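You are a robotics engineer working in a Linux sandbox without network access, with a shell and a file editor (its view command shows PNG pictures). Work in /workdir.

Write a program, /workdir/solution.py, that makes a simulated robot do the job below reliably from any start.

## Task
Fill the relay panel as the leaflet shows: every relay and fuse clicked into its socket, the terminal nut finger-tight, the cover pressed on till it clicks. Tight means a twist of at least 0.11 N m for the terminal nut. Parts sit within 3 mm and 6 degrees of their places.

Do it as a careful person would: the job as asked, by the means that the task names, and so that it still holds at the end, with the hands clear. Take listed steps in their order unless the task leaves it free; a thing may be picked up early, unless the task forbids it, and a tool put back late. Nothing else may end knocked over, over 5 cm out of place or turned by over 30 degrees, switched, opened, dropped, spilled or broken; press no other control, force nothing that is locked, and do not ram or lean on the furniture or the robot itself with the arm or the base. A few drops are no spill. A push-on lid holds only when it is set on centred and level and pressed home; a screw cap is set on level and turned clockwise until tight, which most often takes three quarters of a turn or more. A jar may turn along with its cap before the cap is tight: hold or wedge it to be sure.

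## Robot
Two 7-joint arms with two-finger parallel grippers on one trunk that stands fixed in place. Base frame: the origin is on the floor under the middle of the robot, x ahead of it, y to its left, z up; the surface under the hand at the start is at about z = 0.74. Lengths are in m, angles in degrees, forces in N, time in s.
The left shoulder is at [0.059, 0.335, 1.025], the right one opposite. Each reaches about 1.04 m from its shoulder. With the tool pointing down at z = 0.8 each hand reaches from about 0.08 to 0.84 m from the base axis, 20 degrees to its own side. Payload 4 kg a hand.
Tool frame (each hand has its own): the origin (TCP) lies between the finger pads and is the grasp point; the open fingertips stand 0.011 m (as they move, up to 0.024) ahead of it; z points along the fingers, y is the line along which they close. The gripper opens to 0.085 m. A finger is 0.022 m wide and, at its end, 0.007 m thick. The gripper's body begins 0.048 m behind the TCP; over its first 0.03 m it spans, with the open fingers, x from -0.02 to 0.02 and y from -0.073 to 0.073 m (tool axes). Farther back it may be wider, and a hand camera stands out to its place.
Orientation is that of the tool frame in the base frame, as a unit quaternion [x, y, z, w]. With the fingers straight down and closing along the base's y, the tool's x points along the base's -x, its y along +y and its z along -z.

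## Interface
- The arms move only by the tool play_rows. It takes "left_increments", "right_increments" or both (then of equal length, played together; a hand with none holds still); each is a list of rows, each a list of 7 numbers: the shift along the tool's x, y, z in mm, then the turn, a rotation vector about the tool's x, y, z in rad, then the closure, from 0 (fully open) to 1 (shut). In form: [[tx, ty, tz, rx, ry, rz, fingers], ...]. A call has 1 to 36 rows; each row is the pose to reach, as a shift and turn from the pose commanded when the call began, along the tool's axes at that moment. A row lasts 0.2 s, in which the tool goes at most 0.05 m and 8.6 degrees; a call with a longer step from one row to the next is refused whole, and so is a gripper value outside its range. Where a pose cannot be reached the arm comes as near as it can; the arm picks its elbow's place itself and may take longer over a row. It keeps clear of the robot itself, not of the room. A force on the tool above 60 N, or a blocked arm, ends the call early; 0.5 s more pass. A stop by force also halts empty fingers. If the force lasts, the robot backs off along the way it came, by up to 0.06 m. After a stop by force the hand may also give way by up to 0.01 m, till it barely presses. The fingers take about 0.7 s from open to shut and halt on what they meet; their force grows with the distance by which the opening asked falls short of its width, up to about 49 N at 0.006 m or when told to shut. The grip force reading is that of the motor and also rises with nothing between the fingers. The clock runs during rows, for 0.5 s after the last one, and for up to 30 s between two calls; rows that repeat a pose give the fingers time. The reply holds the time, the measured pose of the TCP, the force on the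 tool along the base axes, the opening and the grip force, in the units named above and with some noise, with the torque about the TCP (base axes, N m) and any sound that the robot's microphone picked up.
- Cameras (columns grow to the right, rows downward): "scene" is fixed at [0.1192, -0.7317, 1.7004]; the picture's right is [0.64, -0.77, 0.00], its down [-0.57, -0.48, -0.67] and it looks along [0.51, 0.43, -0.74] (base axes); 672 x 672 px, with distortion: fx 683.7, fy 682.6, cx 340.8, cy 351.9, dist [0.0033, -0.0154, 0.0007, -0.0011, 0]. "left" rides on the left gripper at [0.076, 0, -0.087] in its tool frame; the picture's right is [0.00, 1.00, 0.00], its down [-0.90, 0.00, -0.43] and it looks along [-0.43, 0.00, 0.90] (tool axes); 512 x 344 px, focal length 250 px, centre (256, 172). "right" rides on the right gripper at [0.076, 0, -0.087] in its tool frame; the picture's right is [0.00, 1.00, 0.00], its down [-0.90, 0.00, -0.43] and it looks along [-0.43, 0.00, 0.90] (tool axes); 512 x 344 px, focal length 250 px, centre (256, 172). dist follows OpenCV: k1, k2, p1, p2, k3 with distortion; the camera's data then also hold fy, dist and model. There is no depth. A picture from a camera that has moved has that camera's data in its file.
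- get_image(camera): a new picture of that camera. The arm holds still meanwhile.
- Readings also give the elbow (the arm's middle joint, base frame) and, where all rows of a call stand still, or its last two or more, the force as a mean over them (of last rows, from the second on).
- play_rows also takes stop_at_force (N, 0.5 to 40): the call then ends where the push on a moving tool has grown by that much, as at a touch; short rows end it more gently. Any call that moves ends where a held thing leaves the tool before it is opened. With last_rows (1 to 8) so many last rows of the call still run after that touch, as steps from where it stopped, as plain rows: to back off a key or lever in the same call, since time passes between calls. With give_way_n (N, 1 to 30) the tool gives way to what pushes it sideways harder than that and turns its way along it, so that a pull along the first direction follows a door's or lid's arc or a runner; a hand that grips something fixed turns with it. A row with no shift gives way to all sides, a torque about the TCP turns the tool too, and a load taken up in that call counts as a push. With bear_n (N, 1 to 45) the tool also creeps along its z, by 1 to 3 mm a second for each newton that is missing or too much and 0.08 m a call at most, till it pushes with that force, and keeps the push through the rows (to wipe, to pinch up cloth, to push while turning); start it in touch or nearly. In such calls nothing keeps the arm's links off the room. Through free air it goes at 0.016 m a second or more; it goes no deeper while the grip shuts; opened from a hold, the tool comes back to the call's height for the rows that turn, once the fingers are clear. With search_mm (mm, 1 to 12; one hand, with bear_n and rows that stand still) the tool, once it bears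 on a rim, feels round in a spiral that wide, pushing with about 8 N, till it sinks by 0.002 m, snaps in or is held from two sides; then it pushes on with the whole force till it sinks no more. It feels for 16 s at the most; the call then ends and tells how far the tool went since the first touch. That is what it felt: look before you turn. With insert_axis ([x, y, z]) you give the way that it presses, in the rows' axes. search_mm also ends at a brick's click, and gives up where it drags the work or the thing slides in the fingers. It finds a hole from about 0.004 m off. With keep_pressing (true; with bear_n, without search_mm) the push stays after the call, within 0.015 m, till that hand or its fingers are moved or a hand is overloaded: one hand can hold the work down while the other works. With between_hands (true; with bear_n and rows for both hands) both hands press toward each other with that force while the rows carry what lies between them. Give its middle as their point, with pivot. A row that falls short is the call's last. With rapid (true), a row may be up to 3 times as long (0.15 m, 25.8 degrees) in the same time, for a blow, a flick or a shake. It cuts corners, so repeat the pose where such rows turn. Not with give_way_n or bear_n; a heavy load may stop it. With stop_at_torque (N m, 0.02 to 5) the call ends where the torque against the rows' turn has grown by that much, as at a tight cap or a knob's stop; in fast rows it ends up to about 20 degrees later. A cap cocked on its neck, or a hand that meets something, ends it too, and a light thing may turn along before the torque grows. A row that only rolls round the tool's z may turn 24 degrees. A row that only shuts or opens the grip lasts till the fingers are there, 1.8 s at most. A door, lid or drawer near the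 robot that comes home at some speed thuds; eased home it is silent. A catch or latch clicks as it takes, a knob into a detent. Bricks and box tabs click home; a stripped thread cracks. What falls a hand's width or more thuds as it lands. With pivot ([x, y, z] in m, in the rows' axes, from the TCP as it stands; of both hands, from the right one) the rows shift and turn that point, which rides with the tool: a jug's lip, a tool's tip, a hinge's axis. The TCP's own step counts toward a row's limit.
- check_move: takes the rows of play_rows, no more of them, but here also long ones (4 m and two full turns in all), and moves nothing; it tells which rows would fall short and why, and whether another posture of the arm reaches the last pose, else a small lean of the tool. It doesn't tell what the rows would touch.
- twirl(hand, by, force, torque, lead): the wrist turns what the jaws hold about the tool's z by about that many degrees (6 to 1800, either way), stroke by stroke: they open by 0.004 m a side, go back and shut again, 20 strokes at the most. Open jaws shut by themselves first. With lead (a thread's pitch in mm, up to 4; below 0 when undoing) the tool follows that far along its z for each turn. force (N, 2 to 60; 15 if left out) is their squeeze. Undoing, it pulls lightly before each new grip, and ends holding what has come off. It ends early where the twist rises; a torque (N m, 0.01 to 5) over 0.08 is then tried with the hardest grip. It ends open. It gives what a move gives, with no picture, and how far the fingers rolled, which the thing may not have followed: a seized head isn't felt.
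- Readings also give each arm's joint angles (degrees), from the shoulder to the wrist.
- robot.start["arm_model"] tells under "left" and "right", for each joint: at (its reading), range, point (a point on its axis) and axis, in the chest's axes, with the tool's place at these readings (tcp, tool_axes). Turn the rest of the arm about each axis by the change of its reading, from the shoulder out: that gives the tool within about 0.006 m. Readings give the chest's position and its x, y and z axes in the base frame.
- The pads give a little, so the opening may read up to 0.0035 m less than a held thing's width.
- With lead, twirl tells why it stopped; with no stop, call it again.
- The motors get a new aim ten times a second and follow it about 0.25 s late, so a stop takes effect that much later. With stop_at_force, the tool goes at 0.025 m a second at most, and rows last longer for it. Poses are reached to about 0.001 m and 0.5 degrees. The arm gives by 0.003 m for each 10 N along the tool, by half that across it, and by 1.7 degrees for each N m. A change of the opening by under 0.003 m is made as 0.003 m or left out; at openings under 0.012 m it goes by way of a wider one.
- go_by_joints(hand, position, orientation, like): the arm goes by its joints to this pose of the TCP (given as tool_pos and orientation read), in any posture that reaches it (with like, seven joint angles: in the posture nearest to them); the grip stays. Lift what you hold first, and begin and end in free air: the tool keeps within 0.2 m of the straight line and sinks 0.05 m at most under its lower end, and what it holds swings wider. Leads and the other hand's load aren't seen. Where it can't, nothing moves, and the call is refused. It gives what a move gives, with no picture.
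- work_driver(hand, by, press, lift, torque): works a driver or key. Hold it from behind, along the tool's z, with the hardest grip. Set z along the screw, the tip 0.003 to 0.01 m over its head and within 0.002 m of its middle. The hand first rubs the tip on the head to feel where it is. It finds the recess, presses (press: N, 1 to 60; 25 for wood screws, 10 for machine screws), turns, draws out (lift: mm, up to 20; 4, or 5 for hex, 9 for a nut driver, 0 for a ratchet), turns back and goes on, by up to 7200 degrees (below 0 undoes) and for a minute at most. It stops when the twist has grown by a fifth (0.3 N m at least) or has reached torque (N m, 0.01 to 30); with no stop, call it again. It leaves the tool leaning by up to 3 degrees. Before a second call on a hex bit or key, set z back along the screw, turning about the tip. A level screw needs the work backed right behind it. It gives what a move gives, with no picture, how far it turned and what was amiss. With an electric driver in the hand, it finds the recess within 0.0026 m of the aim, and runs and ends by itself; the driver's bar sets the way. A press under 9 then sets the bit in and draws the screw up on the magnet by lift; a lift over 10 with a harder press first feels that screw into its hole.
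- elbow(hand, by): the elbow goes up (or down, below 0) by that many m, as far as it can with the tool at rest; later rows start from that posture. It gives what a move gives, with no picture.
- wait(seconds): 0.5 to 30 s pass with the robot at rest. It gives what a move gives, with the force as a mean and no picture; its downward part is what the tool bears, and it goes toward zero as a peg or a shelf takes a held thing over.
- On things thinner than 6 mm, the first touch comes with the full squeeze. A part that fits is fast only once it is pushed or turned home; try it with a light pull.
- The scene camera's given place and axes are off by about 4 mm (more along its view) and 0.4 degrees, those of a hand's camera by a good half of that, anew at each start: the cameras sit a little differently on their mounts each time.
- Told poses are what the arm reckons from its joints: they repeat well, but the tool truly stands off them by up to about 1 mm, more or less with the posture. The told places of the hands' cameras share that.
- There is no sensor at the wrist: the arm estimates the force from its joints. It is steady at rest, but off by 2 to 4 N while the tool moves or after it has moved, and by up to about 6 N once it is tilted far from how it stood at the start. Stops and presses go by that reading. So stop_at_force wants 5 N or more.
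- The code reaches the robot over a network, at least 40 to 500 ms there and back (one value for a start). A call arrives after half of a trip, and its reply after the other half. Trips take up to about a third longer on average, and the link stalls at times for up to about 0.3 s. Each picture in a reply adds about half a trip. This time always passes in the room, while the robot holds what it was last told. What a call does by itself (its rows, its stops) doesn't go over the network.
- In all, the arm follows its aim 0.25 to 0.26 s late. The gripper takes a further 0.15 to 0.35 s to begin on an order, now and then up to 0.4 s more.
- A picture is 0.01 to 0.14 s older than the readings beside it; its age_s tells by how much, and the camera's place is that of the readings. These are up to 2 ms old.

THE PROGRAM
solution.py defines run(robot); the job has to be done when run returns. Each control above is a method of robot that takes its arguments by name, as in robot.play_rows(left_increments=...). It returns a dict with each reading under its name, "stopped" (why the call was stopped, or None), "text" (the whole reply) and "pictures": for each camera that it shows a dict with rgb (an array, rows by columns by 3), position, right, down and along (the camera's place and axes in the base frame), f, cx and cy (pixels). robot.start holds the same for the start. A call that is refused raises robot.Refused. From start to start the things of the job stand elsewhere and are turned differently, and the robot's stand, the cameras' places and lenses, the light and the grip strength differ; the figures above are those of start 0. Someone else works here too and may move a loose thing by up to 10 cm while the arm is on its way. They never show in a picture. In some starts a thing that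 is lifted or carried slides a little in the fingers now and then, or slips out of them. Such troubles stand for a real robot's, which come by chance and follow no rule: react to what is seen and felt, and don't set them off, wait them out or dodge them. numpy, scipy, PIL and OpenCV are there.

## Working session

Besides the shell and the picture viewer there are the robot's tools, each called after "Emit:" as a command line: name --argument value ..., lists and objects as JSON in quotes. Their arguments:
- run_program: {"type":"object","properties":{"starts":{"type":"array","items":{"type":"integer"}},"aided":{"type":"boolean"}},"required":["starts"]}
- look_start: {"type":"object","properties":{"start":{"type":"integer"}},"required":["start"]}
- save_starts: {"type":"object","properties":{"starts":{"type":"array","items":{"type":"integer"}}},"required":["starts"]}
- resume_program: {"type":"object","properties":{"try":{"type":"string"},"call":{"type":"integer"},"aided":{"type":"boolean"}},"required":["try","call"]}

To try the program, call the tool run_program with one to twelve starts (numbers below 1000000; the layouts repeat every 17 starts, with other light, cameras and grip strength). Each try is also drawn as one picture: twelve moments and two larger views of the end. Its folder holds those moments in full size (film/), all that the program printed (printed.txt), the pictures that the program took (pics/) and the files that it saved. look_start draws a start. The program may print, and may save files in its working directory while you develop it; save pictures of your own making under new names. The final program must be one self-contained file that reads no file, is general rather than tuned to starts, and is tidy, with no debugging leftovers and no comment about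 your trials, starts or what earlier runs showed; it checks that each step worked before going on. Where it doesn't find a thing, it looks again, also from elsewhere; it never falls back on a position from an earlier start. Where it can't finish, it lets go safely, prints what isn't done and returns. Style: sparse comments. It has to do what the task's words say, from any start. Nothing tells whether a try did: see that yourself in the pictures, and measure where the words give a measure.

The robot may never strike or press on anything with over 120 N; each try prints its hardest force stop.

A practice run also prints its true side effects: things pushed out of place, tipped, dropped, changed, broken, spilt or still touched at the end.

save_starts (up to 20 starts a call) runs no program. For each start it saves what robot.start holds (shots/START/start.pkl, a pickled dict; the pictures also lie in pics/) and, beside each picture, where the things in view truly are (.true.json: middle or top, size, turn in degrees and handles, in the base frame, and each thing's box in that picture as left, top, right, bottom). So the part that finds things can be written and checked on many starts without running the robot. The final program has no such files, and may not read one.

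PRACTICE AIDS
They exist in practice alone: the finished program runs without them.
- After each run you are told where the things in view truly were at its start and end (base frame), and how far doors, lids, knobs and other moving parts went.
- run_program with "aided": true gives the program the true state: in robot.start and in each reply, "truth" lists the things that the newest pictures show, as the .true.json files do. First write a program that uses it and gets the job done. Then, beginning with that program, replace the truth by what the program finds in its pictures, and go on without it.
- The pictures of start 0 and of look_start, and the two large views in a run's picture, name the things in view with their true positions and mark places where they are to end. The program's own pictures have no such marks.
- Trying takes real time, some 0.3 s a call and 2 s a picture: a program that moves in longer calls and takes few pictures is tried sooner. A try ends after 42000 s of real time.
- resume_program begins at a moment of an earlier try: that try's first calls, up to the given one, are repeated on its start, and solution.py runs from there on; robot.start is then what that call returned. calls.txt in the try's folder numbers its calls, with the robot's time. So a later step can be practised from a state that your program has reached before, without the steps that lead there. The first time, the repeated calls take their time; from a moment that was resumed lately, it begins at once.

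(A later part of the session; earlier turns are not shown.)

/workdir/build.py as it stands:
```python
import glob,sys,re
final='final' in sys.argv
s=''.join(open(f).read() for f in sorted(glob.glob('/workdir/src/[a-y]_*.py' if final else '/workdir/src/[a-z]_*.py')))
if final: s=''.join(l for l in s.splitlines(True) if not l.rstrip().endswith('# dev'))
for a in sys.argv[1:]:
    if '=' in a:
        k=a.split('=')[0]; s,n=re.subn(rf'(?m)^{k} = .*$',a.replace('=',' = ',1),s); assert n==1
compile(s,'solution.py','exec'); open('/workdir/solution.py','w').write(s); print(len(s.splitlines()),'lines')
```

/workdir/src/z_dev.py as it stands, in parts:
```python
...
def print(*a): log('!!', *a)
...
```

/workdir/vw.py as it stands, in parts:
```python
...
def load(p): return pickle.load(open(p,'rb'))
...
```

```bash
cd /workdir && cat src/f_plan.py; cat replay.py; cat src/z_dev.py
```

```text
# ---------------------------------------------------------------- keeping clear

TABLE_TOP = (shift(z=TABLE), [box(3000, 3000, (-500, 0))])
HAND_POINTS = np.vstack([skin(b, 16 * MM) for b in HAND_BOXES])


class Solids:
    """Boxes to keep clear of, from a list of (pose, boxes)."""

    def __init__(self, things):
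        boxes = [(T, b) for T, group in things for b in group]
        self.R = np.array([T[:3, :3] for T, _ in boxes])
        self.centre = np.array([apply(T, b.mean(0)) for T, b in boxes])
        self.half = np.array([(b[1] - b[0]) / 2 for _, b in boxes])

    def distances(self, points, which=slice(None)):
        over = np.abs((points - self.centre[which, None]) @ self.R[which]) - self.half[which, None]
        return np.linalg.norm(np.maximum(over, 0), axis=2) + np.minimum(over.max(2), 0)

    def clearance(self, points, most=0.03):
        middle = (points.min(0) + points.max(0)) / 2
        near = self.distances(middle[None])[:, 0] < np.linalg.norm(points - middle, axis=1).max() + most
        return min(most, self.distances(points, near).min()) if near.any() else most

    def admit(self, T, width, tips=MM, rest=5 * MM, spare=0.0):
        """Whether a hand at this pose stays this far from the boxes, its fingertips taken wider by the spare."""
        pads, links = finger_points(round(width, 3), spare)
        return all(self.clearance(apply(T, points), margin + MM) >= margin
                   for points, margin in ((pads, tips), (links, (tips + rest) / 2), (HAND_POINTS, rest)))


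@functools.lru_cache(None)
def finger_points(width, spare):
    boxes = finger_boxes(width)
    pads = [skin(b + np.array([[-1, -1, 0], [1, 1, 0]]) * spare, 4 * MM) for b in boxes[0::4] + boxes[1::4]]
    return np.vstack(pads), np.vstack([skin(b, 9 * MM) for b in boxes[2::4] + boxes[3::4]])


def hand(T, width):
    return T, HAND_BOXES + finger_boxes(width)


def is_clear(solids, arm, poses):
    """Whether a hand and its load pass through these poses; they may come near things only at the ends."""
    groups = [*finger_points(round(arm.width, 3), 0.0), HAND_POINTS]
    groups += [apply(arm.load.T, arm.load.kind.skin)] if arm.load else []
    rooms = (min(solids.clearance(apply(T, points)) for points in groups) for T in [poses[0], poses[-1], *poses[1:-1]])
    first, last = next(rooms), next(rooms)
    way = np.cumsum([np.dot(gap(A, B), (1, MM)) for A, B in zip(poses, poses[1:])])
    needed = np.minimum(0.02, np.minimum(first + 0.15 * way, last + 0.15 * (way[-1] - way))) - 2 * MM
    return all(room >= max(need, min(first, last, 2 * MM) - MM) for room, need in zip(rooms, needed))


def straight(A, B):
    return [A, *between(A, B, 0.015)]


def joint_path(arm, start, end):
    """The poses of a move by the joints, or None if it sags or strays."""
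    count = max(2, math.ceil(np.abs(end - start).max() / 0.05))
    poses = [arm.forward(q)[0] for q in np.linspace(start, end, count + 1)]
    places = np.array([T[:3, 3] for T in poses])
    strays = np.linalg.norm(places - np.linspace(places[0], places[-1], count + 1), axis=1).max() > 0.18
    return None if strays or places[:, 2].min() < places[[0, -1], 2].min() - 0.04 else poses


def raised(T, height):
    rise = max(0.0, height - T[2, 3])
    return shift(-rise * ramp(T[0, 3], 0.55, 0.8) * 0.6, 0, rise) @ T


def sighting(eye, yaw, lean=0.0, toward=0.0):
    """The pose of a hand that points down, but for a lean, with its camera at this place."""
    R = Rotation.from_rotvec(np.cross(heading(toward), UP) * math.radians(lean)).as_matrix() @ axes(-UP, heading(yaw))
    return pose(R, np.array(eye) - R @ CAMERA_AT)


def survey_poses(arm):
    s = arm.sign
    return [sighting((x, s * y, z), s * yaw, lean, s * toward) for x, y, z, yaw, lean, toward in [
        (0.40, 0.40, 1.08, -170, 0, 0), (0.38, 0.12, 1.08, -170, 0, 0), (0.56, 0.05, 1.05, -150, 25, 0),
        (0.58, 0.36, 1.07, -170, 25, 0), (0.56, 0.42, 1.08, -90, 0, 0), (0.56, 0.22, 1.08, -90, 0, 0),
        (0.56, 0.02, 1.08, -90, 0, 0), (0.52, 0.08, 1.08, 0, 0, 0), (0.54, 0.40, 1.08, 0, 0, 0),
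        (0.58, 0.36, 1.08, 90, 0, 0), (0.56, 0.14, 1.0, 90, 0, 0)]]


def panel_poses(arm, panel):
    eyes = [(55, y, 0) for y in (-95, 0, 95)] + [(-55, y, -165 * arm.sign) for y in (95, 0, -95)]
    return [sighting(apply(panel, (x * MM, y * MM, 0.225)), yaw) for x, y, yaw in eyes]


def viewpoints(arm, hover, point, solids, width, count=2, scale=1.0):
    """Poses near a hover pose from which the hand's camera sees a point from other sides."""
    q, options, chosen = arm.solve(hover), [], [hover]
    for x, y, z in itertools.product((0, -40, -75), (-70, -35, 0, 35, 70), (0, -35)):
        T = hover @ shift(x * scale * MM, y * scale * MM, z * MM)
        T[2, 3] = max(T[2, 3], hover[2, 3] - 0.01)
        eye = apply(T, CAMERA_AT)
        ray = (point - eye) @ T[:3, :3] @ CAMERA_AXES
        if ((np.abs(ray[:2]) < ray[2] * np.array([0.8, 0.52])).all() and solids.admit(T, width, 0.015, 0.012)
                and solids.clearance(np.linspace(point, eye, 20)[2:]) > 0 and arm.solve(T, q) is not None):
            options.append(T)

    def novelty(T):
        return min(angle(apply(T, CAMERA_AT) - point, apply(C, CAMERA_AT) - point) for C in chosen)

    for _ in range(min(count, len(options))):
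        chosen.append(max(options, key=novelty))
    return chosen[::-1]


# ---------------------------------------------------------------- grips

STATION = np.array([0.46, 0.0, TABLE + 0.07])
HOVER = 70 * MM
DRAG_COST = 10
LEAST_SHARE = 0.65
# how far each finger stands off the part, the spare room around it, and what so tight a fit costs
ROOM = [(8 * MM, 2.5 * MM, 0.0), (5 * MM, 1.5 * MM, 0.5), (3 * MM, 0.5 * MM, 1.3),
        (5 * MM, 0.0, 1.7), (2 * MM, 0.0, 2.2)]


@dataclass(eq=False)
class Grip:
    """A tool pose in a part's frame, and what it is for: "seat", "pass" to the other hand, or "move".

    With a pull it is no grip but a place for the shut fingertips: "low" or "high" behind the part, or on its "top"."""
    F: np.ndarray
    width: float
    purpose: str
    cost: float = 0.0
    opening: float = OPEN
    arm: Arm = None
    pull: np.ndarray = None


def jaw_frames(kind):
    """Frames in a part whose y is a line that the jaws can close along, with the width there."""
    size = kind.body[1] - kind.body[0]
    yaws = (0, 45, 90, 135) if kind is NUT else (0, 90)
    frames = [(shift(*kind.middle) @ turn("z", yaw), size[0 if yaw else 1]) for yaw in yaws]
    lengthwise = shift(z=size[2] - kind.length / 2) @ turn("x", 90), kind.length
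    return frames + [lengthwise] * (kind is not COVER)


def squared(part, width, slack=0.0):
    """A part's pose in the tool frame once jaws at this opening have centred it; None if it cannot be that wide."""
    frames = [A for A, size in jaw_frames(part.kind)
              if -2.5 * MM < width - size < 2 * MM + slack and abs((part.T @ A)[1, 1]) > 0.7]
    if not frames:
        return None
    A = max(frames, key=lambda A: abs((part.T @ A)[1, 1]))
    J = part.T @ A
    R = Rotation.align_vectors([[0, np.sign(J[1, 1]), 0]], [J[:3, 1]])[0].as_matrix()
    if part.kind is NUT and A[2, 2] > 0.5:
        A = shift(*NUT.middle)
    return pose(R @ J[:3, :3], J[:3, 3] * (1, 0, 1)) @ inv(A)


def pad_area(kind, F, width):
    """How much of the part's body lies between the pads, in square mm; none if a pad would miss the blades' ends."""
    def covered(points):
        local = apply(inv(F), points)
        return local[(np.abs(local[:, 0]) < 11 * MM) & (local[:, 2] < tip(width) - 1.5 * MM), 0]

    if abs(F[2, 1]) > 0.7 and np.ptp(np.r_[covered(kind.prongs), apply(inv(F), kind.middle)[0]]) < 9 * MM:
        return 0.0
    return len(covered(kind.filling)) / len(kind.filling) * np.prod(kind.body[1] - kind.body[0]) / width / MM ** 2


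def top_grips(kind, yaws):
    """Grips from the top by which a part can be seated, the straightest first."""
    hold, reach = {FUSE: (14, 9), RELAY: (18, 8), NUT: (14, 6)}[kind]
    for pitch, yaw in itertools.product((0,) if kind is NUT else (0, 4, -4, 8, -8, 12, -12, 17, -17, 22, -22), yaws):
        width = 2 * kind.body[1, 0 if yaw % 180 else 1]
        beyond = (reach - 9 * math.sin(math.radians(abs(pitch)))) * MM
        F = shift(z=hold * MM) @ turn("z", yaw) @ turn("y", pitch) @ DOWN @ shift(z=beyond - tip(width))
        yield Grip(F, width, "seat", (pitch / 10) ** 2)


def side_grips(part):
    """All grips from roughly above, with their costs."""
    kind, grips = part.kind, []
    tipped = max(0, angle(part.T[:3, 2], UP) - 50)
    for frame, width in jaw_frames(kind):
        passable = kind is not NUT and 20 * MM < width < 30 * MM
        slant = 90 - angle((part.T @ frame)[:3, 1], UP)
        for pitch, share in itertools.product(range(-180, 180, 10), (0, 0.5, 1)):
            skew = share * slant
            if abs(skew) > 35 or (share and abs(skew) < 4):
                continue
            A = frame @ turn("y", pitch) @ DOWN
            A = min((A @ turn("x", s * skew) for s in (1, -1)), key=lambda B: abs((part.T @ B)[2, 1]))
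            lean = angle((part.T @ A)[:3, 2], -UP)
            if lean > 56:
                continue
            blades = -np.sign(A[2, 0]) if abs(A[2, 0]) > 0.3 else 0
            passing = passable and abs(pitch) >= 80 and abs(skew) < 9
            for side, depth in itertools.product((-5, 0, 5), (9, 6, 4, 2.5, 1, -0.5, -2, -4)):
                F = A @ shift(side * MM, 0, depth * MM - tip(width))
                area = pad_area(kind, F, width)
                if area < 18:
                    continue
                cost = (lean / 32) ** 2 + 65 / area + (skew / 11) ** 2 + 0.02 * abs(depth - 6)
                if kind is NUT:
                    rights_it = max(0, abs(pitch) - tipped) / 12 - 2.5 * (tipped > 0)
                    cost += rights_it if frame[2, 2] > 0.5 else 2.5
                cost += 0.05 * abs(side - 5 * blades) + ((abs(pitch) - 95) / 70) ** 2 if passing else 0.03 * abs(side)
                for flip in (0, 180):
                    turned = F @ turn("z", flip)
                    awkward = passing and turned[2, 0] > 0.3
                    grips.append(Grip(turned, width, "pass" if passing else "move", cost + 0.8 * awkward))
    return grips


def pinches(part, lane):
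    """Upright grips in all directions, by whatever corners stand out: good enough to move a part out of a gap."""
    points = part.kind.tips if part.kind is NUT else part.kind.skin
    for yaw, depth in itertools.product(range(0, 360, 10), (-4, -8, -16) if part.kind is RELAY else (6, 4, 2.5)):
        for side in (-5, 0, 5) if yaw % 90 else range(-7, 8):
            A = inv(part.T) @ downward(part.at, lane + yaw) @ shift(side * MM, 0, depth * MM)
            x, y, z = apply(inv(A), points).T
            caught = (np.abs(x) < 12 * MM) & (z < 0)
            if caught.any() and z[caught].min() < -4 * MM:
                width, cost = np.ptp(y[caught]), 2.2 + 0.05 * (abs(side) - depth)
                yield Grip(A @ shift(0, y[caught].min() + width / 2, -tip(width)), width, "move", cost)


def seating(arm, F, width, seat, solids):
    """The tool pose that puts a part so held on its seat, or None."""
    options = []
    for flip in (0, 180) if angle(F[:3, 2], -UP) < 28 else ():
        T = seat @ turn("z", flip) @ F
        q = arm.solve(shift(z=0.05) @ T)
        if q is not None and abs(q[6]) < 2.8 and solids.admit(T, width + 4 * MM, 0.5 * MM):
            options.append((abs(q[6]) + 0.5 * abs(q[6] - arm.q[6]), T))
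    return min(options, key=lambda option: option[0])[1] if options else None


def meeting(solids, *poses):
    """Poses of hands that point at the origin, moved to the lowest point over the station where they have room."""
    for rise in np.arange(0, 0.13, 0.02):
        placed = [shift(*STATION + rise * UP) @ T @ shift(z=-20 * MM) for T in poses]
        if all(solids.admit(T, 0.05, 0.035, 0.02) for T in placed):
            break
    return placed


def presenting(arm, F, solids):
    """The pose in which a hand with this grip offers the part's top to the other hand."""
    apart = np.clip(angle(F[:3, 2], -UP), 80, 150)
    lean = turn("x", -arm.sign * apart / 2)
    T = max((lean @ turn("z", yaw) @ DOWN for yaw in (90, -90)), key=lambda T: (T @ inv(F))[:3, 2] @ (0, -arm.sign, 1))
    return meeting(solids, T, pose(axes(-(T @ inv(F))[:3, 2], (1, 0, 0))))[0]


def taking(arm, part, giver, seat, solids, margin=1.8 * MM):
    """The grip by which an arm takes a part from the giver's hand (pose, opening) and can seat it, or None."""
    closing = (inv(part.T) @ giver[0])[:3, 1]
    yaws = (0, 180) if abs(closing[0]) > abs(closing[1]) else (90, 270)
    if part.kind is FUSE and yaws != (0, 180):
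        return None
    other = Solids([hand(*giver)])
    for grip in top_grips(part.kind, yaws):
        grip.opening = grip.width + 16 * MM
        for shallower in (0, 3 * MM, 6 * MM):
            F = grip.F @ shift(z=-shallower)
            T = part.T @ F
            if not all(other.admit(T, width, margin, margin + 1.2 * MM) for width in (grip.opening, grip.width)):
                continue
            q, grip.F = arm.solve(T), F
            if (q is not None and abs(q[6]) < 2.6 and arm.solve(T @ shift(z=-0.05)) is not None
                    and solids.admit(T, grip.opening) and seating(arm, F, grip.width, seat, solids) is not None):
                return grip
            break
    return None


def reachable(grip, part, arm, solids):
    """Fills in the arm and the widest opening with which it gets to this grip; False if there is none."""
    T = part.T @ grip.F
    if not arm.in_range(T) or not solids.admit(T, grip.width, 1.2 * MM):
        return False
    if grip.purpose == "move" and not solids.admit(T, LEAST_SHARE * grip.width, -MM):
        return False
    for stand_off, spare, cost in ROOM:
        opening = grip.width + 2 * stand_off
        if all(solids.admit(T @ shift(z=-back), opening, 1.2 * MM, spare=spare) for back in (0, 0.02, 0.045, HOVER)):
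            q = arm.solve(T)
            if q is None or abs(q[6]) > 2.85 or arm.solve(T @ shift(z=-HOVER), q) is None:
                return False
            grip.arm, grip.opening, grip.cost = arm, opening, grip.cost + cost
            return True
    return False


def times_tried(T, poses):
    return sum(np.linalg.norm(A[:3, 3] - T[:3, 3]) < 0.02 and abs(np.sum(A[:3, 1:3] * T[:3, 1:3], 0)).min() > 0.94
               for A in poses)


def choose_grip(arms, part, seat, solids, failed=(), lane=0):
    """The best grip on a loose part on its way to a seat (None: just out of the way), or None."""
    kind, extra = part.kind, {}
    from_top = list(top_grips(kind, {FUSE: (0, 180), RELAY: (0, 90, 180, 270), NUT: range(0, 360, 45)}[kind]))
    for arm in arms:
        seats = (g.cost for g in from_top if seat is not None and seating(arm, g.F, g.width, seat, solids) is not None)
        extra[arm] = min(next(seats, np.inf), 9)
    options, sideways = [], [*side_grips(part), *pinches(part, lane)]
< truncated lines 312-372 >
... met = apply(T, finger_points(0.0, 0.0)[0]), points[points[:, 2] > heights[level]]
            T[:3, 3] -= way * ((pads[pads[:, 2] < top + 2 * MM] @ way).max() - (met @ way).min() + 2.5 * MM)
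        path = [*(shift(*share * pull) @ T for share in np.linspace(0, 1, 6)), T @ shift(z=-0.03), T @ shift(z=-HOVER)]
        if times_tried(T, failed) or not all(arm.in_range(A) and solids.admit(A, 0.0, 1.5 * MM) for A in path):
            continue
        q = arm.solve(T)
        if q is not None and abs(q[6]) < 2.6 and all(arm.solve(A, q) is not None for A in path):
            return Grip(inv(part.T) @ T, 0.0, level, DRAG_COST, 0.0, arm, pull)
    return None


def resting(arm, spot, solids):
    """The tool pose that lets the hand's load rest at a spot, lying flat (the nut: standing), or None."""
    part = arm.load
    axis = part.T[:3, 2]
    if part.kind is NUT and abs(axis[1]) > 0.5:
        up = -UP
    elif part.kind is NUT:
        up = axis if axis[2] < -0.4 else np.cross(axis, (0, 1, 0)) * -np.sign(axis[0] + 1e-9)
    else:
        faces = part.T[:3, :2].T if part.kind is RELAY else part.T[:3, 1:2].T
        up = min(np.r_[faces, -faces], key=lambda face: face[2])
    lean = math.radians(min(angle(up, -UP), 50))
    up = math.sin(lean) * unit(up * (1, 1, 0)) - math.cos(lean) * UP
    points = np.vstack([apply(part.T, part.kind.tips), HAND_POINTS,
                        *(corners(b) for width in (arm.span, arm.span + 0.012) for b in finger_boxes(width))])
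    options = []
    for yaw in range(0, 360, 30):
        T = turn("z", yaw) @ pose(axes(up, (0, 1, 0.1)).T)
        T[:3, 3] = spot - apply(T, part.at) * (1, 1, 0) + (1.5 * MM - apply(T, points)[:, 2].min()) * UP
        q = arm.solve(T)
        if q is not None and arm.solve(shift(z=0.05) @ T, q) is not None and solids.admit(T, arm.span + 0.012, 0.0, MM):
            options.append((np.abs(q - arm.q).max() + 0.5 * abs(q[6]), T))
    return min(options, key=lambda option: option[0])[1] if options else None


def cover_grip(arms, cover, seat, solids):
    """A grip on the cover's handle: straight, to seat it, or else askew, to move it nearer. None if there is none."""
    width, leans = 2 * COVER.body[1, 1], itertools.product(range(-30, 31, 6), repeat=2)
    for skew, pitch in sorted(leans, key=lambda lean: 6 * abs(lean[0]) + abs(lean[1])):
        options = []
        for arm, flip in itertools.product(arms, (0, 180)):
            height = 57 * MM + 0.011 * abs(math.sin(math.radians(pitch))) + 0.026 * abs(math.sin(math.radians(skew)))
            F = shift(z=height) @ turn("z", flip) @ turn("y", pitch) @ turn("x", skew) @ DOWN @ shift(z=-tip(width))
            T = cover.T @ F
            q = arm.solve(T)
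            if (q is None or abs(q[6]) > 2.85 or arm.solve(T @ shift(z=-0.1), q) is None
                    or not solids.admit(T, 0.04, 0.0)):
                continue
            seats = not skew and seating(arm, F, width, seat, solids) is not None
            cost = 10 * (not seats) + 3 * np.linalg.norm(cover.at - arm.shoulder) + 0.2 * abs(q[6])
            lifts = seats or (not skew and cover.T[2, 3] > TABLE + 6 * MM)
            options.append(Grip(F, width, "seat" if lifts else "move", cost, 0.04, arm))
        if options:
            return min(options, key=lambda grip: grip.cost)
    return None
"""python replay.py RUN [new]: plays a recorded try to its own program (or the present sources)"""
import sys, pickle, glob, cv2, numpy as np
d=sys.argv[1].rstrip('/'); start,L=pickle.load(open(d+'/record.pkl','rb'))
src=open(d+'/solution.py').read().split('# ======== development tracing')[0]
if 'new' in sys.argv: src=''.join(open(f).read() for f in sorted(glob.glob('src/[a-y]_*.py')))
exec(src+open('src/z_dev.py').read())
PICS=sorted(glob.glob(d+'/pics/*.png'),key=lambda f:int(f.split('/')[-1].split('_')[0]))[3:]
class Fake:
    class Refused(Exception): pass
    def __init__(s): s.start,s.k=start,0
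    def __getattr__(s,name):
        def call(**kw):
            if s.k>=len(L) or L[s.k][0]!=name: builtins.print('replay ends at',s.k,name); raise Stop()
            r=L[s.k][2]; s.k+=1
            if isinstance(r,str): raise s.Refused(r)
            n=sum(not isinstance(e[2],str) for e in L[:s.k]); r=dict(r)
            r['pictures']={c:dict(p,rgb=cv2.imread(PICS[sum(e[0]=='get_image' for e in L[:s.k])-1])[...,::-1].copy()) for c,p in r['pictures'].items()}
            return r
        return call
if __name__=='__main__': run(Fake(),d+('/new_log.txt' if 'new' in sys.argv else '/./log.txt'))


# ======== development tracing
import pickle, time, traceback, builtins
LIMIT = None
DROP = 0
SPILL = 0
STICK = 0
PROBE = 0
class Stop(BaseException): pass
class Recorder:
    def __init__(s, robot):
        s.r, s.start, s.Refused, s.log, s.truth, s.clock = robot, robot.start, robot.Refused, [], {}, 0.0
        s.last = None
    def __getattr__(s, name):
        def call(**kw):
            try: r = getattr(s.r, name)(**kw)
            except s.Refused as x:
                s.log.append((name, kw, str(x))); log('REFUSED', name, str(x)[:150]); raise
            k = dict(r); k['pictures'] = {c: {a: b for a, b in p.items() if a != 'rgb'} for c, p in (r.get('pictures') or {}).items()}
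            s.log.append((name, kw, k)); s.clock = r.get('clock', s.clock)
            if name == 'twirl' and 'stopped' in r['text']: log('  .', r['text'].splitlines()[-3:])
            if name == 'get_image': s.last = r.get('truth')
            heard = [l for l in r['text'].splitlines() if l.startswith('heard') or 'leant' in l]
            why = (r.get('stopped') or '')
            if (why and 'as much as was asked' not in why and 'it sank' not in why) or heard: log('  .', name, '' if 'it sank' in why else why[:110], *heard)
            return r
        return call
REC = None; LOG = None; DEPTH = [0]
def log(*a):
    LOG.write(f'{len(REC.log):4d} {REC.clock:6.1f} ' + ' ' * DEPTH[0] + ' '.join(str(x) for x in a) + '\n'); LOG.flush()
def print(*a): log('!!', *a)
def versus(part, T=None):
    T = part.T if T is None else T
    c = apply(T, [0, 0, {RELAY: .007, FUSE: .0055, NUT: .0095, COVER: .0385}[part.kind]])
    ts = [t for t in REC.last or [] if part.kind.name in t['name'] and (part.kind in (NUT, COVER) or part.colour in t['name'])]
    out = f'{part.name} at {np.round(c, 3)} q{part.quality:.2f} tilt{angle(T[:3, 2], UP):.0f}'
    if ts:
        t = min(ts, key=lambda t: np.linalg.norm(c - t['centre'])); out += f" err {np.round((c - t['centre']) * 1e3, 1)} t{t.get('tilt')}"
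    return out
def traced(cls, name, before=None, after=None):
    f = getattr(cls, name)
    def g(self, *a, **k):
        if before: log(name, before(self, *a, **k))
        DEPTH[0] += 1
        try: r = f(self, *a, **k)
        finally: DEPTH[0] -= 1
        if after and (text := after(self, r, *a, **k)): log(name, '->', text)
        return r
    setattr(cls, name, g)
def gtext(g, part): return g and f'{g.arm.side} {g.purpose} c{g.cost:.1f} w{g.width * 1e3:.0f} o{g.opening * 1e3:.0f} lean{angle((part.T @ g.F)[:3, 2], -UP):.0f}' + ('' if g.pull is None else f' pull{np.round(g.pull * 1e3)}')
CASES = []
def fields(p): return p.kind.name, p.colour, p.T.copy()
def trace():
    shoot, develop, measure, update = Rig.shoot, Worker.develop, Worker.measure_load, Bench.update
    def shoot2(s, arm):
        r = shoot(s, arm); r[0]['index'] = len(REC.log); return r
    def develop2(s, arm, shot):
        v = develop(s, arm, shot); v.index = shot[0]['index']; return v
    def measure2(s, arm, views, *a, **k):
        c = dict(tag='load', spread=a[0], views=[v.index for v in views], side=arm.side, before=fields(arm.load), span=arm.span); CASES.append(c)
        r = measure(s, arm, views, *a, **k); c['after'] = fields(arm.load); return r
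    def update2(s, views, around):
        c = dict(tag='update', views=[v.index for v in views], around=around, before=[fields(p) for p in s.loose], fixtures=s.fixtures()); CASES.append(c)
        r = update(s, views, around); c['after'] = [fields(p) for p in s.loose]; return r
    Rig.shoot, Worker.develop, Worker.measure_load, Bench.update = shoot2, develop2, measure2, update2
    Worker.note = lambda s, **k: log('note', *(f'{a}={np.round(b, 4)}' for a, b in k.items()))
    traced(Worker, 'survey', lambda s: '', lambda s, r: f'missing {[(k.name, c) for k, c in s.bench.missing().elements()]}')
    traced(Worker, 'search_near', lambda s, p: np.round(p, 3), lambda s, r, p: f'missing {[(k.name, c) for k, c in s.bench.missing().elements()]}')
    traced(Worker, 'measure_load', None, lambda s, r, arm, *a, **k: versus(arm.load, arm.T @ arm.load.T) + f' in hand {np.round(arm.load.at * 1e3, 1)} {angle(arm.load.T[:3, 2], -UP):.1f}')
    traced(Job, 'plan', None, lambda s, g, part, seat: f'{versus(part)} {gtext(g, part)}')
    traced(Job, 'pick', lambda s, p, g, seat: p.name)
    traced(Job, 'close_on', None, lambda s, r, arm, *a, **k: f'{arm.width * 1e3:.1f} F{arm.force}')
    for n in ('hand_over', 'lay_down', 'examine', 'insert', 'screw_on', 'press_on'): traced(Job, n, lambda s, arm, *a: arm.side)
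    def lined(s, T, arm, place):
        CASES.append(dict(tag='hover', views=[max(i + 1 for i, e in enumerate(REC.log) if e[0] == 'get_image')], side=arm.side, before=fields(arm.load), span=arm.span, fixtures=s.bench.fixtures(), place=place))
        s.T_seat = T; return f'correction {np.round((T[:3, 3] - arm.aim[:3, 3] + [0, 0, .05]) * 1e3, 1)}'
    traced(Job, 'line_up', None, lined)
    traced(Rig, 'feel', None, lambda s, r, arm, T, *a: r > .0012 and a[-1:] != (40,) and f'short {r * 1e3:.1f} {np.round((arm.T[:3, 3] - T[:3, 3]) * 1e3, 1)}')
    for n in ('wiggle_in', 'shove'): traced(Rig, n, None, lambda s, r, arm, *a, **k: f'off {np.round((arm.T[:3, 3] - JOB.T_seat[:3, 3]) * 1e3, 1)} F{arm.force}')
    traced(Job, 'fetch_cover', lambda s, seat: s.bench.cover and versus(s.bench.cover), lambda s, r, seat: s.bench.cover and versus(s.bench.cover))
    def fit0(s, kind, colour, *a):
        if LIMIT is not None and len(s.bench.seated) >= LIMIT: raise Stop()
        return f'==== {colour} {kind.name}'
    traced(Job, 'fit', fit0)
    fc = fit_cover
    def fit_cover2(views, start):
        r = fc(views, start); CASES.append(dict(tag='cover', views=[v.index for v in views], start=start, after=fields(r), fixtures=JOB.bench.fixtures())); return r
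    globals()['fit_cover'] = fit_cover2
    press = Job.press_on; left = [DROP]
    def press2(s, arm, place):
        if not left[0]: return press(s, arm, place)
        left[0] -= 1; rng = np.random.default_rng(int(abs(s.rig.robot.start['right_tool_pos'][0]) * 1e4) + left[0] + len(REC.log))
        T = shift(z=.065) @ seating(arm, inv(arm.load.T), arm.span, s.bench.panel @ place, s.bench.solids()); A = raised(arm.aim, T[2, 3])
        f = rng.uniform(.25, 1); v = untwist(inv(A) @ T); log('TEST DROP at', round(f, 2))
        s.go(arm, A @ twist(v * max(0, f - .15))); P = between(arm.aim, A @ twist(v * f), .02)
        s.rig.play(arm, P + P[-1:] * 2, [1.0] * max(0, len(P) - 2) + [closure_for(.019)] * min(len(P) + 2, 4)); s.rig.grip(arm, 0)
        raise Trouble('test drop left it in the fingers')
    Job.press_on = press2
    traced(Worker, 'search_panel', None, lambda s, r: any(s.bench.blends_in(p) for p in s.bench.loose) and [versus(p) for p in s.bench.loose if s.bench.blends_in(p)])
    line_up = Job.line_up; done = set(); rng = np.random.default_rng(int(abs(REC.start['right_tool_pos'][0]) * 1e4) + SPILL)
    chosen = {int(rng.choice([1, 3])), int(rng.choice([0, 2, 4])), *rng.choice(range(5, 16), SPILL, False).tolist()} if SPILL else ()
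    def line_up2(s, arm, place):
        n = len(s.bench.seated)
        if n not in chosen or n in done or arm.load.kind is COVER: return line_up(s, arm, place)
        done.add(n); part = arm.load; b = s.bench
        for _ in range(30):
            at = shift(*rng.uniform(-.025, .025, 2), .0) @ place @ turn('z', rng.uniform(-15, 15))
            T = seating(arm, inv(part.T), arm.span, b.panel @ shift(z=.045) @ at, b.solids())
            if T is not None: break
        log('TEST SPILL', part.name); s.go(arm, T); s.rig.play(arm, [arm.aim], [closure_for(arm.width + .004)]); s.rig.grip(arm, 0)
        raise Trouble('test spill left it in the fingers')
    Job.line_up = line_up2
    traced(Job, 'press_top', None, lambda s, r, arm, part, *a: f'{part.name} {r * 1e3:.1f}')
    wiggle, shove, holds = Rig.wiggle_in, Rig.shove, Rig.holds_fast; fake = [0]; stuck = set()
    def wiggle2(s, arm):
        n = len(JOB.bench.seated); fake[0] = 0
        if STICK and n in (1, 3, 6, 12) and n not in stuck:
            stuck.add(n); fake[0] = 1; log('TEST STICK')
            s.play(arm, [arm.aim] * 5, bear_n=8, search_mm=4, insert_axis=(-arm.aim[2, :3]).tolist()); fake[0] = not s.clicked() and arm.T[2, 3] - JOB.T_seat[2, 3] < .007; return
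        wiggle(s, arm)
        if PROBE and s.clicked() and n < 15 and n not in stuck:
            inward = unit((arm.shoulder - arm.aim[:3, 3]) * (1, 1, 0)); side = np.cross(UP, inward); B = np.array([inward, side, UP]); Fs = []
            for v in (-20 * UP, 3 * inward, 2 * side, 20 * UP - 3 * inward - 2 * side):
                v = inv(arm.aim)[:3, :3] @ v
                r = REC.play_rows(**{arm.side + '_increments': [[*(v * f).tolist(), 0, 0, 0, arm.closure] for f in (.5, 1, 1, 1)]}); Fs.append(B @ r[arm.side + '_contact_force'])
            log('PROBE', arm.side, round(np.linalg.norm((arm.shoulder - arm.aim[:3, 3])[:2]), 2), round(angle(arm.aim[:3, 2], -UP)), *np.round([Fs[0] - Fs[3], Fs[1] - Fs[0], Fs[2] - Fs[1]], 1).ravel())
    def holds2(s, arm):
        r = holds(s, arm) if not fake[0] else True
        fake[0] = 0; return r
    Rig.wiggle_in, Rig.holds_fast, Rig.shove = wiggle2, holds2, lambda s, arm: s.feel(arm, shift(z=-.02) @ arm.aim, MM, 5) if fake[0] else shove(s, arm)
JOB = None
def final_look():
    arm = JOB.rig.arms[1]; JOB.travel(arm, downward(JOB.bench.panel[:3, 3] + (-.08, 0, .33), 0)); JOB.look(arm)
    log('END', JOB.bench.panel[:2, 3].round(4), [(t['centre'], t['yaw'], t['tilt']) for t in REC.last or [] if 'cover' in t['name'] or 'nut' in t['name']], 'tilts', [t['tilt'] for t in REC.last or [] if 'fuse' in t['name'] or 'relay' in t['name']])
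def run(robot, path='log.txt'):
    global REC, LOG, JOB
    REC, LOG, t0 = Recorder(robot), open(path, 'w'), time.time()
    trace(); JOB = Job(REC)
    try: JOB.work(); final_look()
    except Stop: pass
    except Exception: log(traceback.format_exc()); builtins.print(traceback.format_exc()[-400:])
    finally:
        if path == 'log.txt': pickle.dump((robot.start, REC.log), open('record.pkl', 'wb'))
        pickle.dump(dict(cases=CASES, cams={a.side: a.camera and vars(a.camera) for a in JOB.rig.arms}, panel=JOB.bench.panel), open(path.replace('log.txt', 'cases.pkl'), 'wb'))
    builtins.print(f'seated {len(JOB.bench.seated)} clock {REC.clock:.0f} real {time.time() - t0:.0f} cpu {time.process_time():.0f}')
```

```bash
cd /workdir && cp -r src src_bak10 && python build.py LIMIT=4 && head -c 600 runs/034_start313/pics/230_left.json; ls runs/034_start313
```

```text
2404 lines
{"position": [0.4748, 0.2741, 0.9014], "right": [0.8959, -0.2199, 0.3862], "down": [-0.4177, -0.7132, 0.5629], "along": [0.1517, -0.6656, -0.7307], "f": 250.2, "cx": 256.0, "cy": 172.0, "age_s": 0.081}calls.txt
film
film.png
pics
printed.txt
solution.py
```

View /workdir/runs/034_start313/pics/230_left.png

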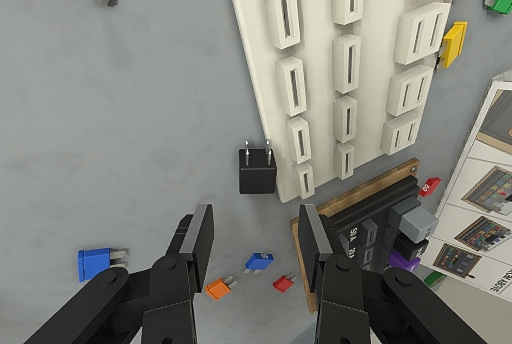

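Emit:
run_program --starts '[313]'

```text
start 313: the program ran to its end; ended at 540 s after 248 calls; force stops 0; side effects: none; picture: runs/035_start313/film.png
truly, at the start (base frame, m): grey panel relay middle [0.671, 0.371, 0.754], turned 59.0 degrees; black panel relay middle [0.524, 0.376, 0.754], turned -28.0 degrees; purple panel relay middle [0.732, 0.098, 0.754], turned 111.0 degrees; black panel relay middle [0.508, 0.152, 0.758], turned 164.0 degrees; grey panel relay middle [0.764, 0.313, 0.754], turned -74.0 degrees; green thirty amp fuse middle [0.866, 0.173, 0.744], turned 48.0 degrees; blue sixty amp fuse middle [0.361, 0.112, 0.744], turned -122.0 degrees; yellow twenty amp fuse middle [0.701, 0.174, 0.75], turned 104.0 degrees; red fifty amp fuse middle [0.505, -0.089, 0.744], turned -71.0 degrees; orange forty amp fuse middle [0.696, 0.232, 0.751], turned -94.0 degrees; red fifty amp fuse middle [0.76, -0.043, 0.744], turned -115.0 degrees; yellow twenty amp fuse middle [0.466, 0.291, 0.744], turned -154.0 degrees; orange forty amp fuse middle [0.428, -0.015, 0.744], turned -86.0 degrees; green thirty amp fuse middle [0.759, 0.201, 0.744], turned 66.0 degrees; blue sixty amp fuse middle [0.476, -0.008, 0.744], turned 132.0 degrees; terminal nut middle [0.744, -0.26, 0.749], turned 151.0 degrees
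truly, at the end (base frame, m): grey panel relay middle [0.666, -0.004, 0.791], turned 90.0 degrees; black panel relay middle [0.666, -0.049, 0.79], turned 90.0 degrees; purple panel relay middle [0.666, -0.096, 0.79], turned 90.0 degrees; black panel relay middle [0.666, -0.142, 0.79], turned -90.0 degrees; green thirty amp fuse middle [0.866, 0.173, 0.744], turned 48.0 degrees; yellow twenty amp fuse middle [0.701, 0.174, 0.75], turned 104.0 degrees; red fifty amp fuse middle [0.505, -0.089, 0.744], turned -71.0 degrees; red fifty amp fuse middle [0.76, -0.043, 0.744], turned -115.0 degrees; orange forty amp fuse middle [0.428, -0.015, 0.744], turned -86.0 degrees; green thirty amp fuse middle [0.759, 0.201, 0.744], turned 66.0 degrees; blue sixty amp fuse middle [0.476, -0.008, 0.744], turned 132.0 degrees; terminal nut middle [0.744, -0.26, 0.749], turned 151.0 degrees; relay panel cover middle [0.517, -0.445, 0.778], turned 30.0 degrees; relay panel leaflet middle [0.891, -0.102, 0.873], turned -90.0 degrees; fuse and relay holder middle [0.61, 0.2, 0.75], turned -90.0 degrees
seated 4 clock 539 real 400 cpu 27
```

```bash
cd /workdir && tail -32 runs/035_start313/log.txt | cut -c1-200; cat > solution.py <<'E'
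import pickle
def run(robot):
    s = dict(robot.start); s.pop('pictures', None)
    pickle.dump(s, open('state.pkl', 'wb'))
    print(s['text'][:1500])
E
```

```text
 206  434.4   note detour=[0.44 0.25 1.  ]
 206  434.4   note detour=[0.44 0.25 1.  ]
 206  434.4  !! Setback: the left arm finds no clear way.
 206  434.4  plan -> black relay at [0.493 0.195 0.759] q0.22 tilt87 left move c5.2 w38 o54 lean4
 206  434.4  pick black relay
 206  434.4   note detour=[0.58 0.15 0.85]
 206  434.4   note detour=[0.44 0.25 1.  ]
 206  434.4   note detour=[0.44 0.25 1.  ]
 206  434.4   note detour=[0.44 0.25 1.  ]
 206  434.4  !! Setback: the left arm finds no clear way.
 206  434.4  plan -> black relay at [0.493 0.195 0.759] q0.22 tilt87 left move c5.5 w38 o54 lean18
 206  434.4  pick black relay
 206  434.4   note detour=[0.59 0.11 0.85]
 206  434.4   note detour=[0.44 0.25 1.  ]
 206  434.4   note detour=[0.44 0.25 1.  ]
 206  434.4   note detour=[0.44 0.25 1.  ]
 206  434.4  !! Setback: the left arm finds no clear way.
 206  434.4  plan -> black relay at [0.493 0.195 0.759] q0.22 tilt87 left move c5.7 w38 o54 lean22
 206  434.4  pick black relay
 213  457.5   plan -> black relay at [0.491 0.204 0.754] q0.62 tilt91 left pass c0.8 w28 o44 lean2
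 218  469.8   close_on -> 28.0 F[ 0.  -1.   1.1]
 220  473.6  hand_over left
 227  491.4   measure_load -> black relay at [0.46  0.002 0.811] q0.38 tilt45 in hand [-5.4  0.  17.6] 89.9
 231  499.4   close_on -> 28.0 F[ 3.4 -1.2  1.9]
 235  502.2   measure_load -> black relay at [0.46  0.002 0.811] q0.39 tilt45 in hand [-0.2  0.  20.7] 0.0
 236  504.6  insert right
 237  508.3    note height=0.9
 241  520.4    note moved=2.6637 by=0
 241  520.4   line_up -> correction [ 0.1 -0.6 -0. ]
 244  527.0   feel -> short 8.7 [ 1.  -0.1  8.6]
 245  534.2      . play_rows  heard: snap
 245  534.2   wiggle_in -> off [1.6 1.  0.2] F[ 1.  -0.2 -0.1]
```

Emit:
resume_program --try "034_start313" --call 207

```text
start 313: the program ran to its end; ended at 448 s after 0 calls; force stops 0; side effects: none; picture: runs/036_start313/film.png
truly, at the start (base frame, m): grey panel relay middle [0.671, 0.371, 0.754], turned 59.0 degrees; black panel relay middle [0.524, 0.376, 0.754], turned -28.0 degrees; purple panel relay middle [0.732, 0.098, 0.754], turned 111.0 degrees; black panel relay middle [0.508, 0.152, 0.758], turned 164.0 degrees; grey panel relay middle [0.764, 0.313, 0.754], turned -74.0 degrees; green thirty amp fuse middle [0.866, 0.173, 0.744], turned 48.0 degrees; blue sixty amp fuse middle [0.361, 0.112, 0.744], turned -122.0 degrees; yellow twenty amp fuse middle [0.701, 0.174, 0.75], turned 104.0 degrees; red fifty amp fuse middle [0.505, -0.089, 0.744], turned -71.0 degrees; orange forty amp fuse middle [0.696, 0.232, 0.751], turned -94.0 degrees; red fifty amp fuse middle [0.76, -0.043, 0.744], turned -115.0 degrees; yellow twenty amp fuse middle [0.466, 0.291, 0.744], turned -154.0 degrees; orange forty amp fuse middle [0.428, -0.015, 0.744],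 turned -86.0 degrees; green thirty amp fuse middle [0.759, 0.201, 0.744], turned 66.0 degrees; blue sixty amp fuse middle [0.476, -0.008, 0.744], turned 132.0 degrees; terminal nut middle [0.744, -0.26, 0.749], turned 151.0 degrees
truly, at the end (base frame, m): grey panel relay middle [0.666, -0.004, 0.791], turned 90.0 degrees; black panel relay middle [0.666, -0.049, 0.79], turned 90.0 degrees; purple panel relay middle [0.666, -0.096, 0.79], turned 90.0 degrees; black panel relay middle [0.488, 0.272, 0.759], turned -58.0 degrees; grey panel relay middle [0.764, 0.313, 0.754], turned -74.0 degrees; green thirty amp fuse middle [0.866, 0.173, 0.744], turned 48.0 degrees; blue sixty amp fuse middle [0.361, 0.112, 0.744], turned -122.0 degrees; yellow twenty amp fuse middle [0.701, 0.174, 0.75], turned 104.0 degrees; red fifty amp fuse middle [0.505, -0.089, 0.744], turned -71.0 degrees; orange forty amp fuse middle [0.696, 0.232, 0.751], turned -94.0 degrees; red fifty amp fuse middle [0.76, -0.043, 0.744], turned -115.0 degrees; yellow twenty amp fuse middle [0.463, 0.295, 0.744], turned -131.0 degrees; orange forty amp fuse middle [0.428, -0.015, 0.744], turned -86.0 degrees; green thirty amp fuse middle [0.759, 0.201, 0.744], turned 66.0 degrees; blue sixty amp fuse middle [0.476, -0.008, 0.744], turned 132.0 degrees; terminal nut middle [0.744, -0.26, 0.749], turned 151.0 degrees
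clock: 448.3
left_tool_pos: [0.4404, 0.2499, 0.9994]
left_orientation: [0.706, 0.708, 0.001, 0.0]
left_contact_force: [-0.9, -0.9, -0.4]
left_mean force: [-0.94, -0.82, -0.58]
left_wrist_torque: [-0.01, -0.1, -0.11]
left_gripper_width: 0.0328
left_grasp_force: 0.0
left_joint angles: [53.2, 18.1, 54.5, 100.9, 164.4, -68.9, 95.5]
left_elbow: [0.148, 0.226, 1.423]
right_tool_pos: [0.2903, -0.4799, 1.0199]
right_orientation: [0.953, -0.302, 0.001, 0.0]
right_contact_force: [0.4, -0.5, -0.5]
right_mean force: [0.35, -0.41, -0.51]
right_wrist_torque: [0.17, -0.05, -0.03]
right_gripper_width: 0.0316
right_grasp_force: 0.0
right_joint angles: [-57.6, -2.0, -23.2, 113.4, -0.9, 68.3, -0.4]
right_elbow: [0.0461, -0.319, 1.445]
left joints allow a turn about the tool's z of: [90.0, -320.0]
chest position: [-0.0, 0.0, 1.0248]
chest axes: [[1.0, 0.0, 0.0], [0.0, 1.0, 0.0], [0.0, 0.0, 1.0]]
heard: thud
```

```bash
cd /workdir && grep -n "black relay" runs/035_start313/log.txt | head -3; tail -75 runs/035_start313/log.txt | head -48 | cut -c1-200; python - <<'E'
import pickle, numpy as np
start,L=pickle.load(open('runs/035_start313/record.pkl','rb'))
for i,(n,kw,r) in enumerate(L):
    if 183<=i<=215 and not isinstance(r,str):
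        print(i+1,n,len(kw.get('left_increments',[])),r.get('left_tool_pos'),r.get('left_joint angles'), kw.get('like') and np.round(kw['like']))
print(start['arm_model']['left']['range'])
E
```

```text
19:  99  218.3 fit ==== black relay
20:  99  218.3  plan -> black relay at [0.524 0.376 0.754] q0.51 tilt88 left pass c0.7 w28 o44 lean2
21:  99  218.3  plan -> black relay at [0.509 0.152 0.757] q0.28 tilt88 left pass c1.5 w28 o44 lean26
 153  326.2   close_on -> 28.0 F[-0.7 -1.1  1.1]
 155  329.2  hand_over left
 164  346.6   measure_load -> purple relay at [0.461 0.001 0.812] q0.53 tilt46 in hand [-5.6  0.  18.1] 90.8
 168  354.1   close_on -> 28.0 F[ 2.5 -2.   1.5]
 172  357.4   measure_load -> purple relay at [0.46  0.001 0.812] q0.50 tilt46 in hand [-0.8  0.  20.8] 0.2
 173  359.8  insert right
 174  363.6    note height=0.9
 178  371.6    note moved=1.9915 by=0
 178  371.6   line_up -> correction [ 0.1 -0.7 -0. ]
 181  377.1   feel -> short 10.4 [ 0.5  0.  10.4]
 182  382.0      . play_rows  heard: snap
 182  382.0   wiggle_in -> off [0.9 1.  0.3] F[-0.9 -1.6  3. ]
 185  387.0 fit ==== black relay
 185  387.0  plan -> black relay at [0.509 0.152 0.757] q0.28 tilt88 left pass c1.5 w28 o44 lean26
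 185  387.0  pick black relay
 186  391.6   note detour=[0.42 0.12 0.84]
 194  416.3   plan -> black relay at [0.508 0.152 0.757] q0.23 tilt90 left pass c1.0 w28 o44 lean20
 206  434.4  !! Setback: the fingers did not get the black relay (opening 0 mm).
 206  434.4  plan -> black relay at [0.493 0.195 0.759] q0.22 tilt87 left pass c2.9 w28 o44 lean42
 206  434.4  pick black relay
 206  434.4   note detour=[0.38 0.31 0.82]
 206  434.4   note detour=[0.44 0.25 1.  ]
 206  434.4   note detour=[0.44 0.25 1.  ]
 206  434.4   note detour=[0.44 0.25 1.  ]
 206  434.4  !! Setback: the left arm finds no clear way.
 206  434.4  plan -> black relay at [0.493 0.195 0.759] q0.22 tilt87 left pass c4.0 w28 o38 lean48
 206  434.4  pick black relay
 206  434.4   note detour=[0.44 0.04 0.82]
 206  434.4   note detour=[0.44 0.25 1.  ]
 206  434.4   note detour=[0.44 0.25 1.  ]
 206  434.4   note detour=[0.44 0.25 1.  ]
 206  434.4  !! Setback: the left arm finds no clear way.
 206  434.4  plan -> black relay at [0.493 0.195 0.759] q0.22 tilt87 left pass c4.4 w28 o38 lean47
 206  434.4  pick black relay
 206  434.4   note detour=[0.42 0.33 0.83]
 206  434.4   note detour=[0.44 0.25 1.  ]
 206  434.4   note detour=[0.44 0.25 1.  ]
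 206  434.4   note detour=[0.44 0.25 1.  ]
 206  434.4  !! Setback: the left arm finds no clear way.
 206  434.4  plan -> black relay at [0.493 0.195 0.759] q0.22 tilt87 left pass c4.9 w28 o44 lean42
 206  434.4  pick black relay
 206  434.4   note detour=[0.38 0.31 0.82]
 206  434.4   note detour=[0.44 0.25 1.  ]
 206  434.4   note detour=[0.44 0.25 1.  ]
 206  434.4   note detour=[0.44 0.25 1.  ]
 206  434.4  !! Setback: the left arm finds no clear way.
 206  434.4  plan -> black relay at [0.493 0.195 0.759] q0.22 tilt87 left move c5.2 w38 o54 lean4
 206  434.4  pick black relay
184 play_rows 0 [0.2906, 0.4797, 1.02] [-58.7, -1.7, -24.4, 113.2, -0.8, 68.6, -0.6] None
185 play_rows 0 [0.2906, 0.4797, 1.02] [-58.7, -1.7, -24.4, 113.2, -0.8, 68.6, -0.6] None
186 go_by_joints 0 [0.2905, 0.4797, 1.0201] [-58.7, -1.7, -24.4, 113.2, -0.8, 68.6, -0.6] [-65.  -2. -30. 113.  -1.  68.  -0.]
187 go_by_joints 0 [0.4405, 0.2493, 1.0005] [-11.0, 16.2, -29.5, 98.6, 8.7, 67.5, -91.7] [-12.  16. -30.  99.   9.  67. -92.]
188 go_by_joints 0 [0.4251, 0.1157, 0.8401] [2.9, 27.4, -28.3, 132.1, 104.5, 5.4, 157.4] [  2.  28. -30. 132. 106.   7. 156.]
189 play_rows 1 [0.4252, 0.1158, 0.8401] [2.9, 27.4, -28.3, 132.1, 104.5, 5.4, 157.4] None
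190 get_image 0 None None None
191 play_rows 3 [0.5187, 0.0916, 0.8803] [37.4, 27.3, 20.9, 113.8, 129.2, -24.5, 130.0] None
192 get_image 0 None None None
193 play_rows 3 [0.4803, 0.1775, 0.8396] [5.1, 27.1, -7.3, 126.8, 113.8, -10.7, 159.4] None
194 get_image 0 None None None
195 play_rows 2 [0.4797, 0.1588, 0.8407] [45.2, 28.2, 28.5, 123.1, 136.1, -16.1, 124.3] None
196 play_rows 2 [0.4928, 0.1556, 0.8018] [36.2, 33.6, 17.3, 122.1, 130.2, -9.2, 130.2] None
197 play_rows 13 [0.5024, 0.1525, 0.7736] [29.9, 37.8, 9.1, 120.8, 128.1, -3.7, 132.8] None
198 play_rows 1 [0.5023, 0.1527, 0.7742] [29.9, 37.7, 9.1, 120.8, 128.2, -3.7, 132.8] None
199 play_rows 1 [0.5023, 0.1527, 0.7742] [29.9, 37.7, 9.1, 120.8, 128.2, -3.7, 132.8] None
200 play_rows 4 [0.4795, 0.1601, 0.8399] [44.8, 28.2, 28.2, 123.3, 135.6, -15.9, 124.8] None
201 play_rows 3 [0.3864, 0.1073, 0.8584] [74.4, 23.2, 43.8, 131.5, 142.4, -15.4, 104.6] None
202 get_image 0 None None None
203 play_rows 4 [0.514, 0.0729, 0.8921] [64.0, 32.7, 45.9, 106.9, 144.3, -34.0, 105.6] None
204 get_image 0 None None None
205 play_rows 3 [0.4694, 0.1625, 0.8683] [52.7, 24.5, 37.8, 123.6, 139.5, -20.9, 121.3] None
206 get_image 0 None None None
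207 go_by_joints 0 [0.5752, 0.181, 0.865] [-13.3, 41.5, -27.9, 92.0, -4.6, 43.5, -110.3] [ -15.   42.  -30.   92.   -3.   43. -112.]
208 play_rows 1 [0.5752, 0.181, 0.8651] [-13.2, 41.4, -27.8, 92.2, -4.7, 43.1, -110.6] None
209 get_image 0 None None None
210 play_rows 4 [0.4401, 0.1427, 0.8713] [-13.9, 29.2, -34.2, 117.1, -8.3, 28.4, -115.2] None
211 get_image 0 None None None
212 play_rows 3 [0.4871, 0.2282, 0.8399] [-24.4, 36.9, -32.2, 111.2, -6.1, 32.1, -103.1] None
213 get_image 0 None None None
214 go_by_joints 0 [0.4891, 0.2054, 0.8418] [-5.0, 36.4, -30.8, 103.9, 24.7, 45.0, -53.9] [ -5.  36. -30. 104.  24.  45. -53.]
215 play_rows 1 [0.4889, 0.2055, 0.8416] [-5.1, 36.5, -30.9, 103.8, 24.7, 45.1, -53.9] None
216 play_rows 2 [0.4895, 0.2045, 0.8011] [-2.7, 40.4, -27.6, 105.5, 27.2, 39.3, -56.1] None
[[-175.0, 175.0], [-126.0, 126.0], [-175.0, 175.0], [2.0, 145.0], [-175.0, 175.0], [-117.0, 117.0], [-175.0, 175.0]]
```

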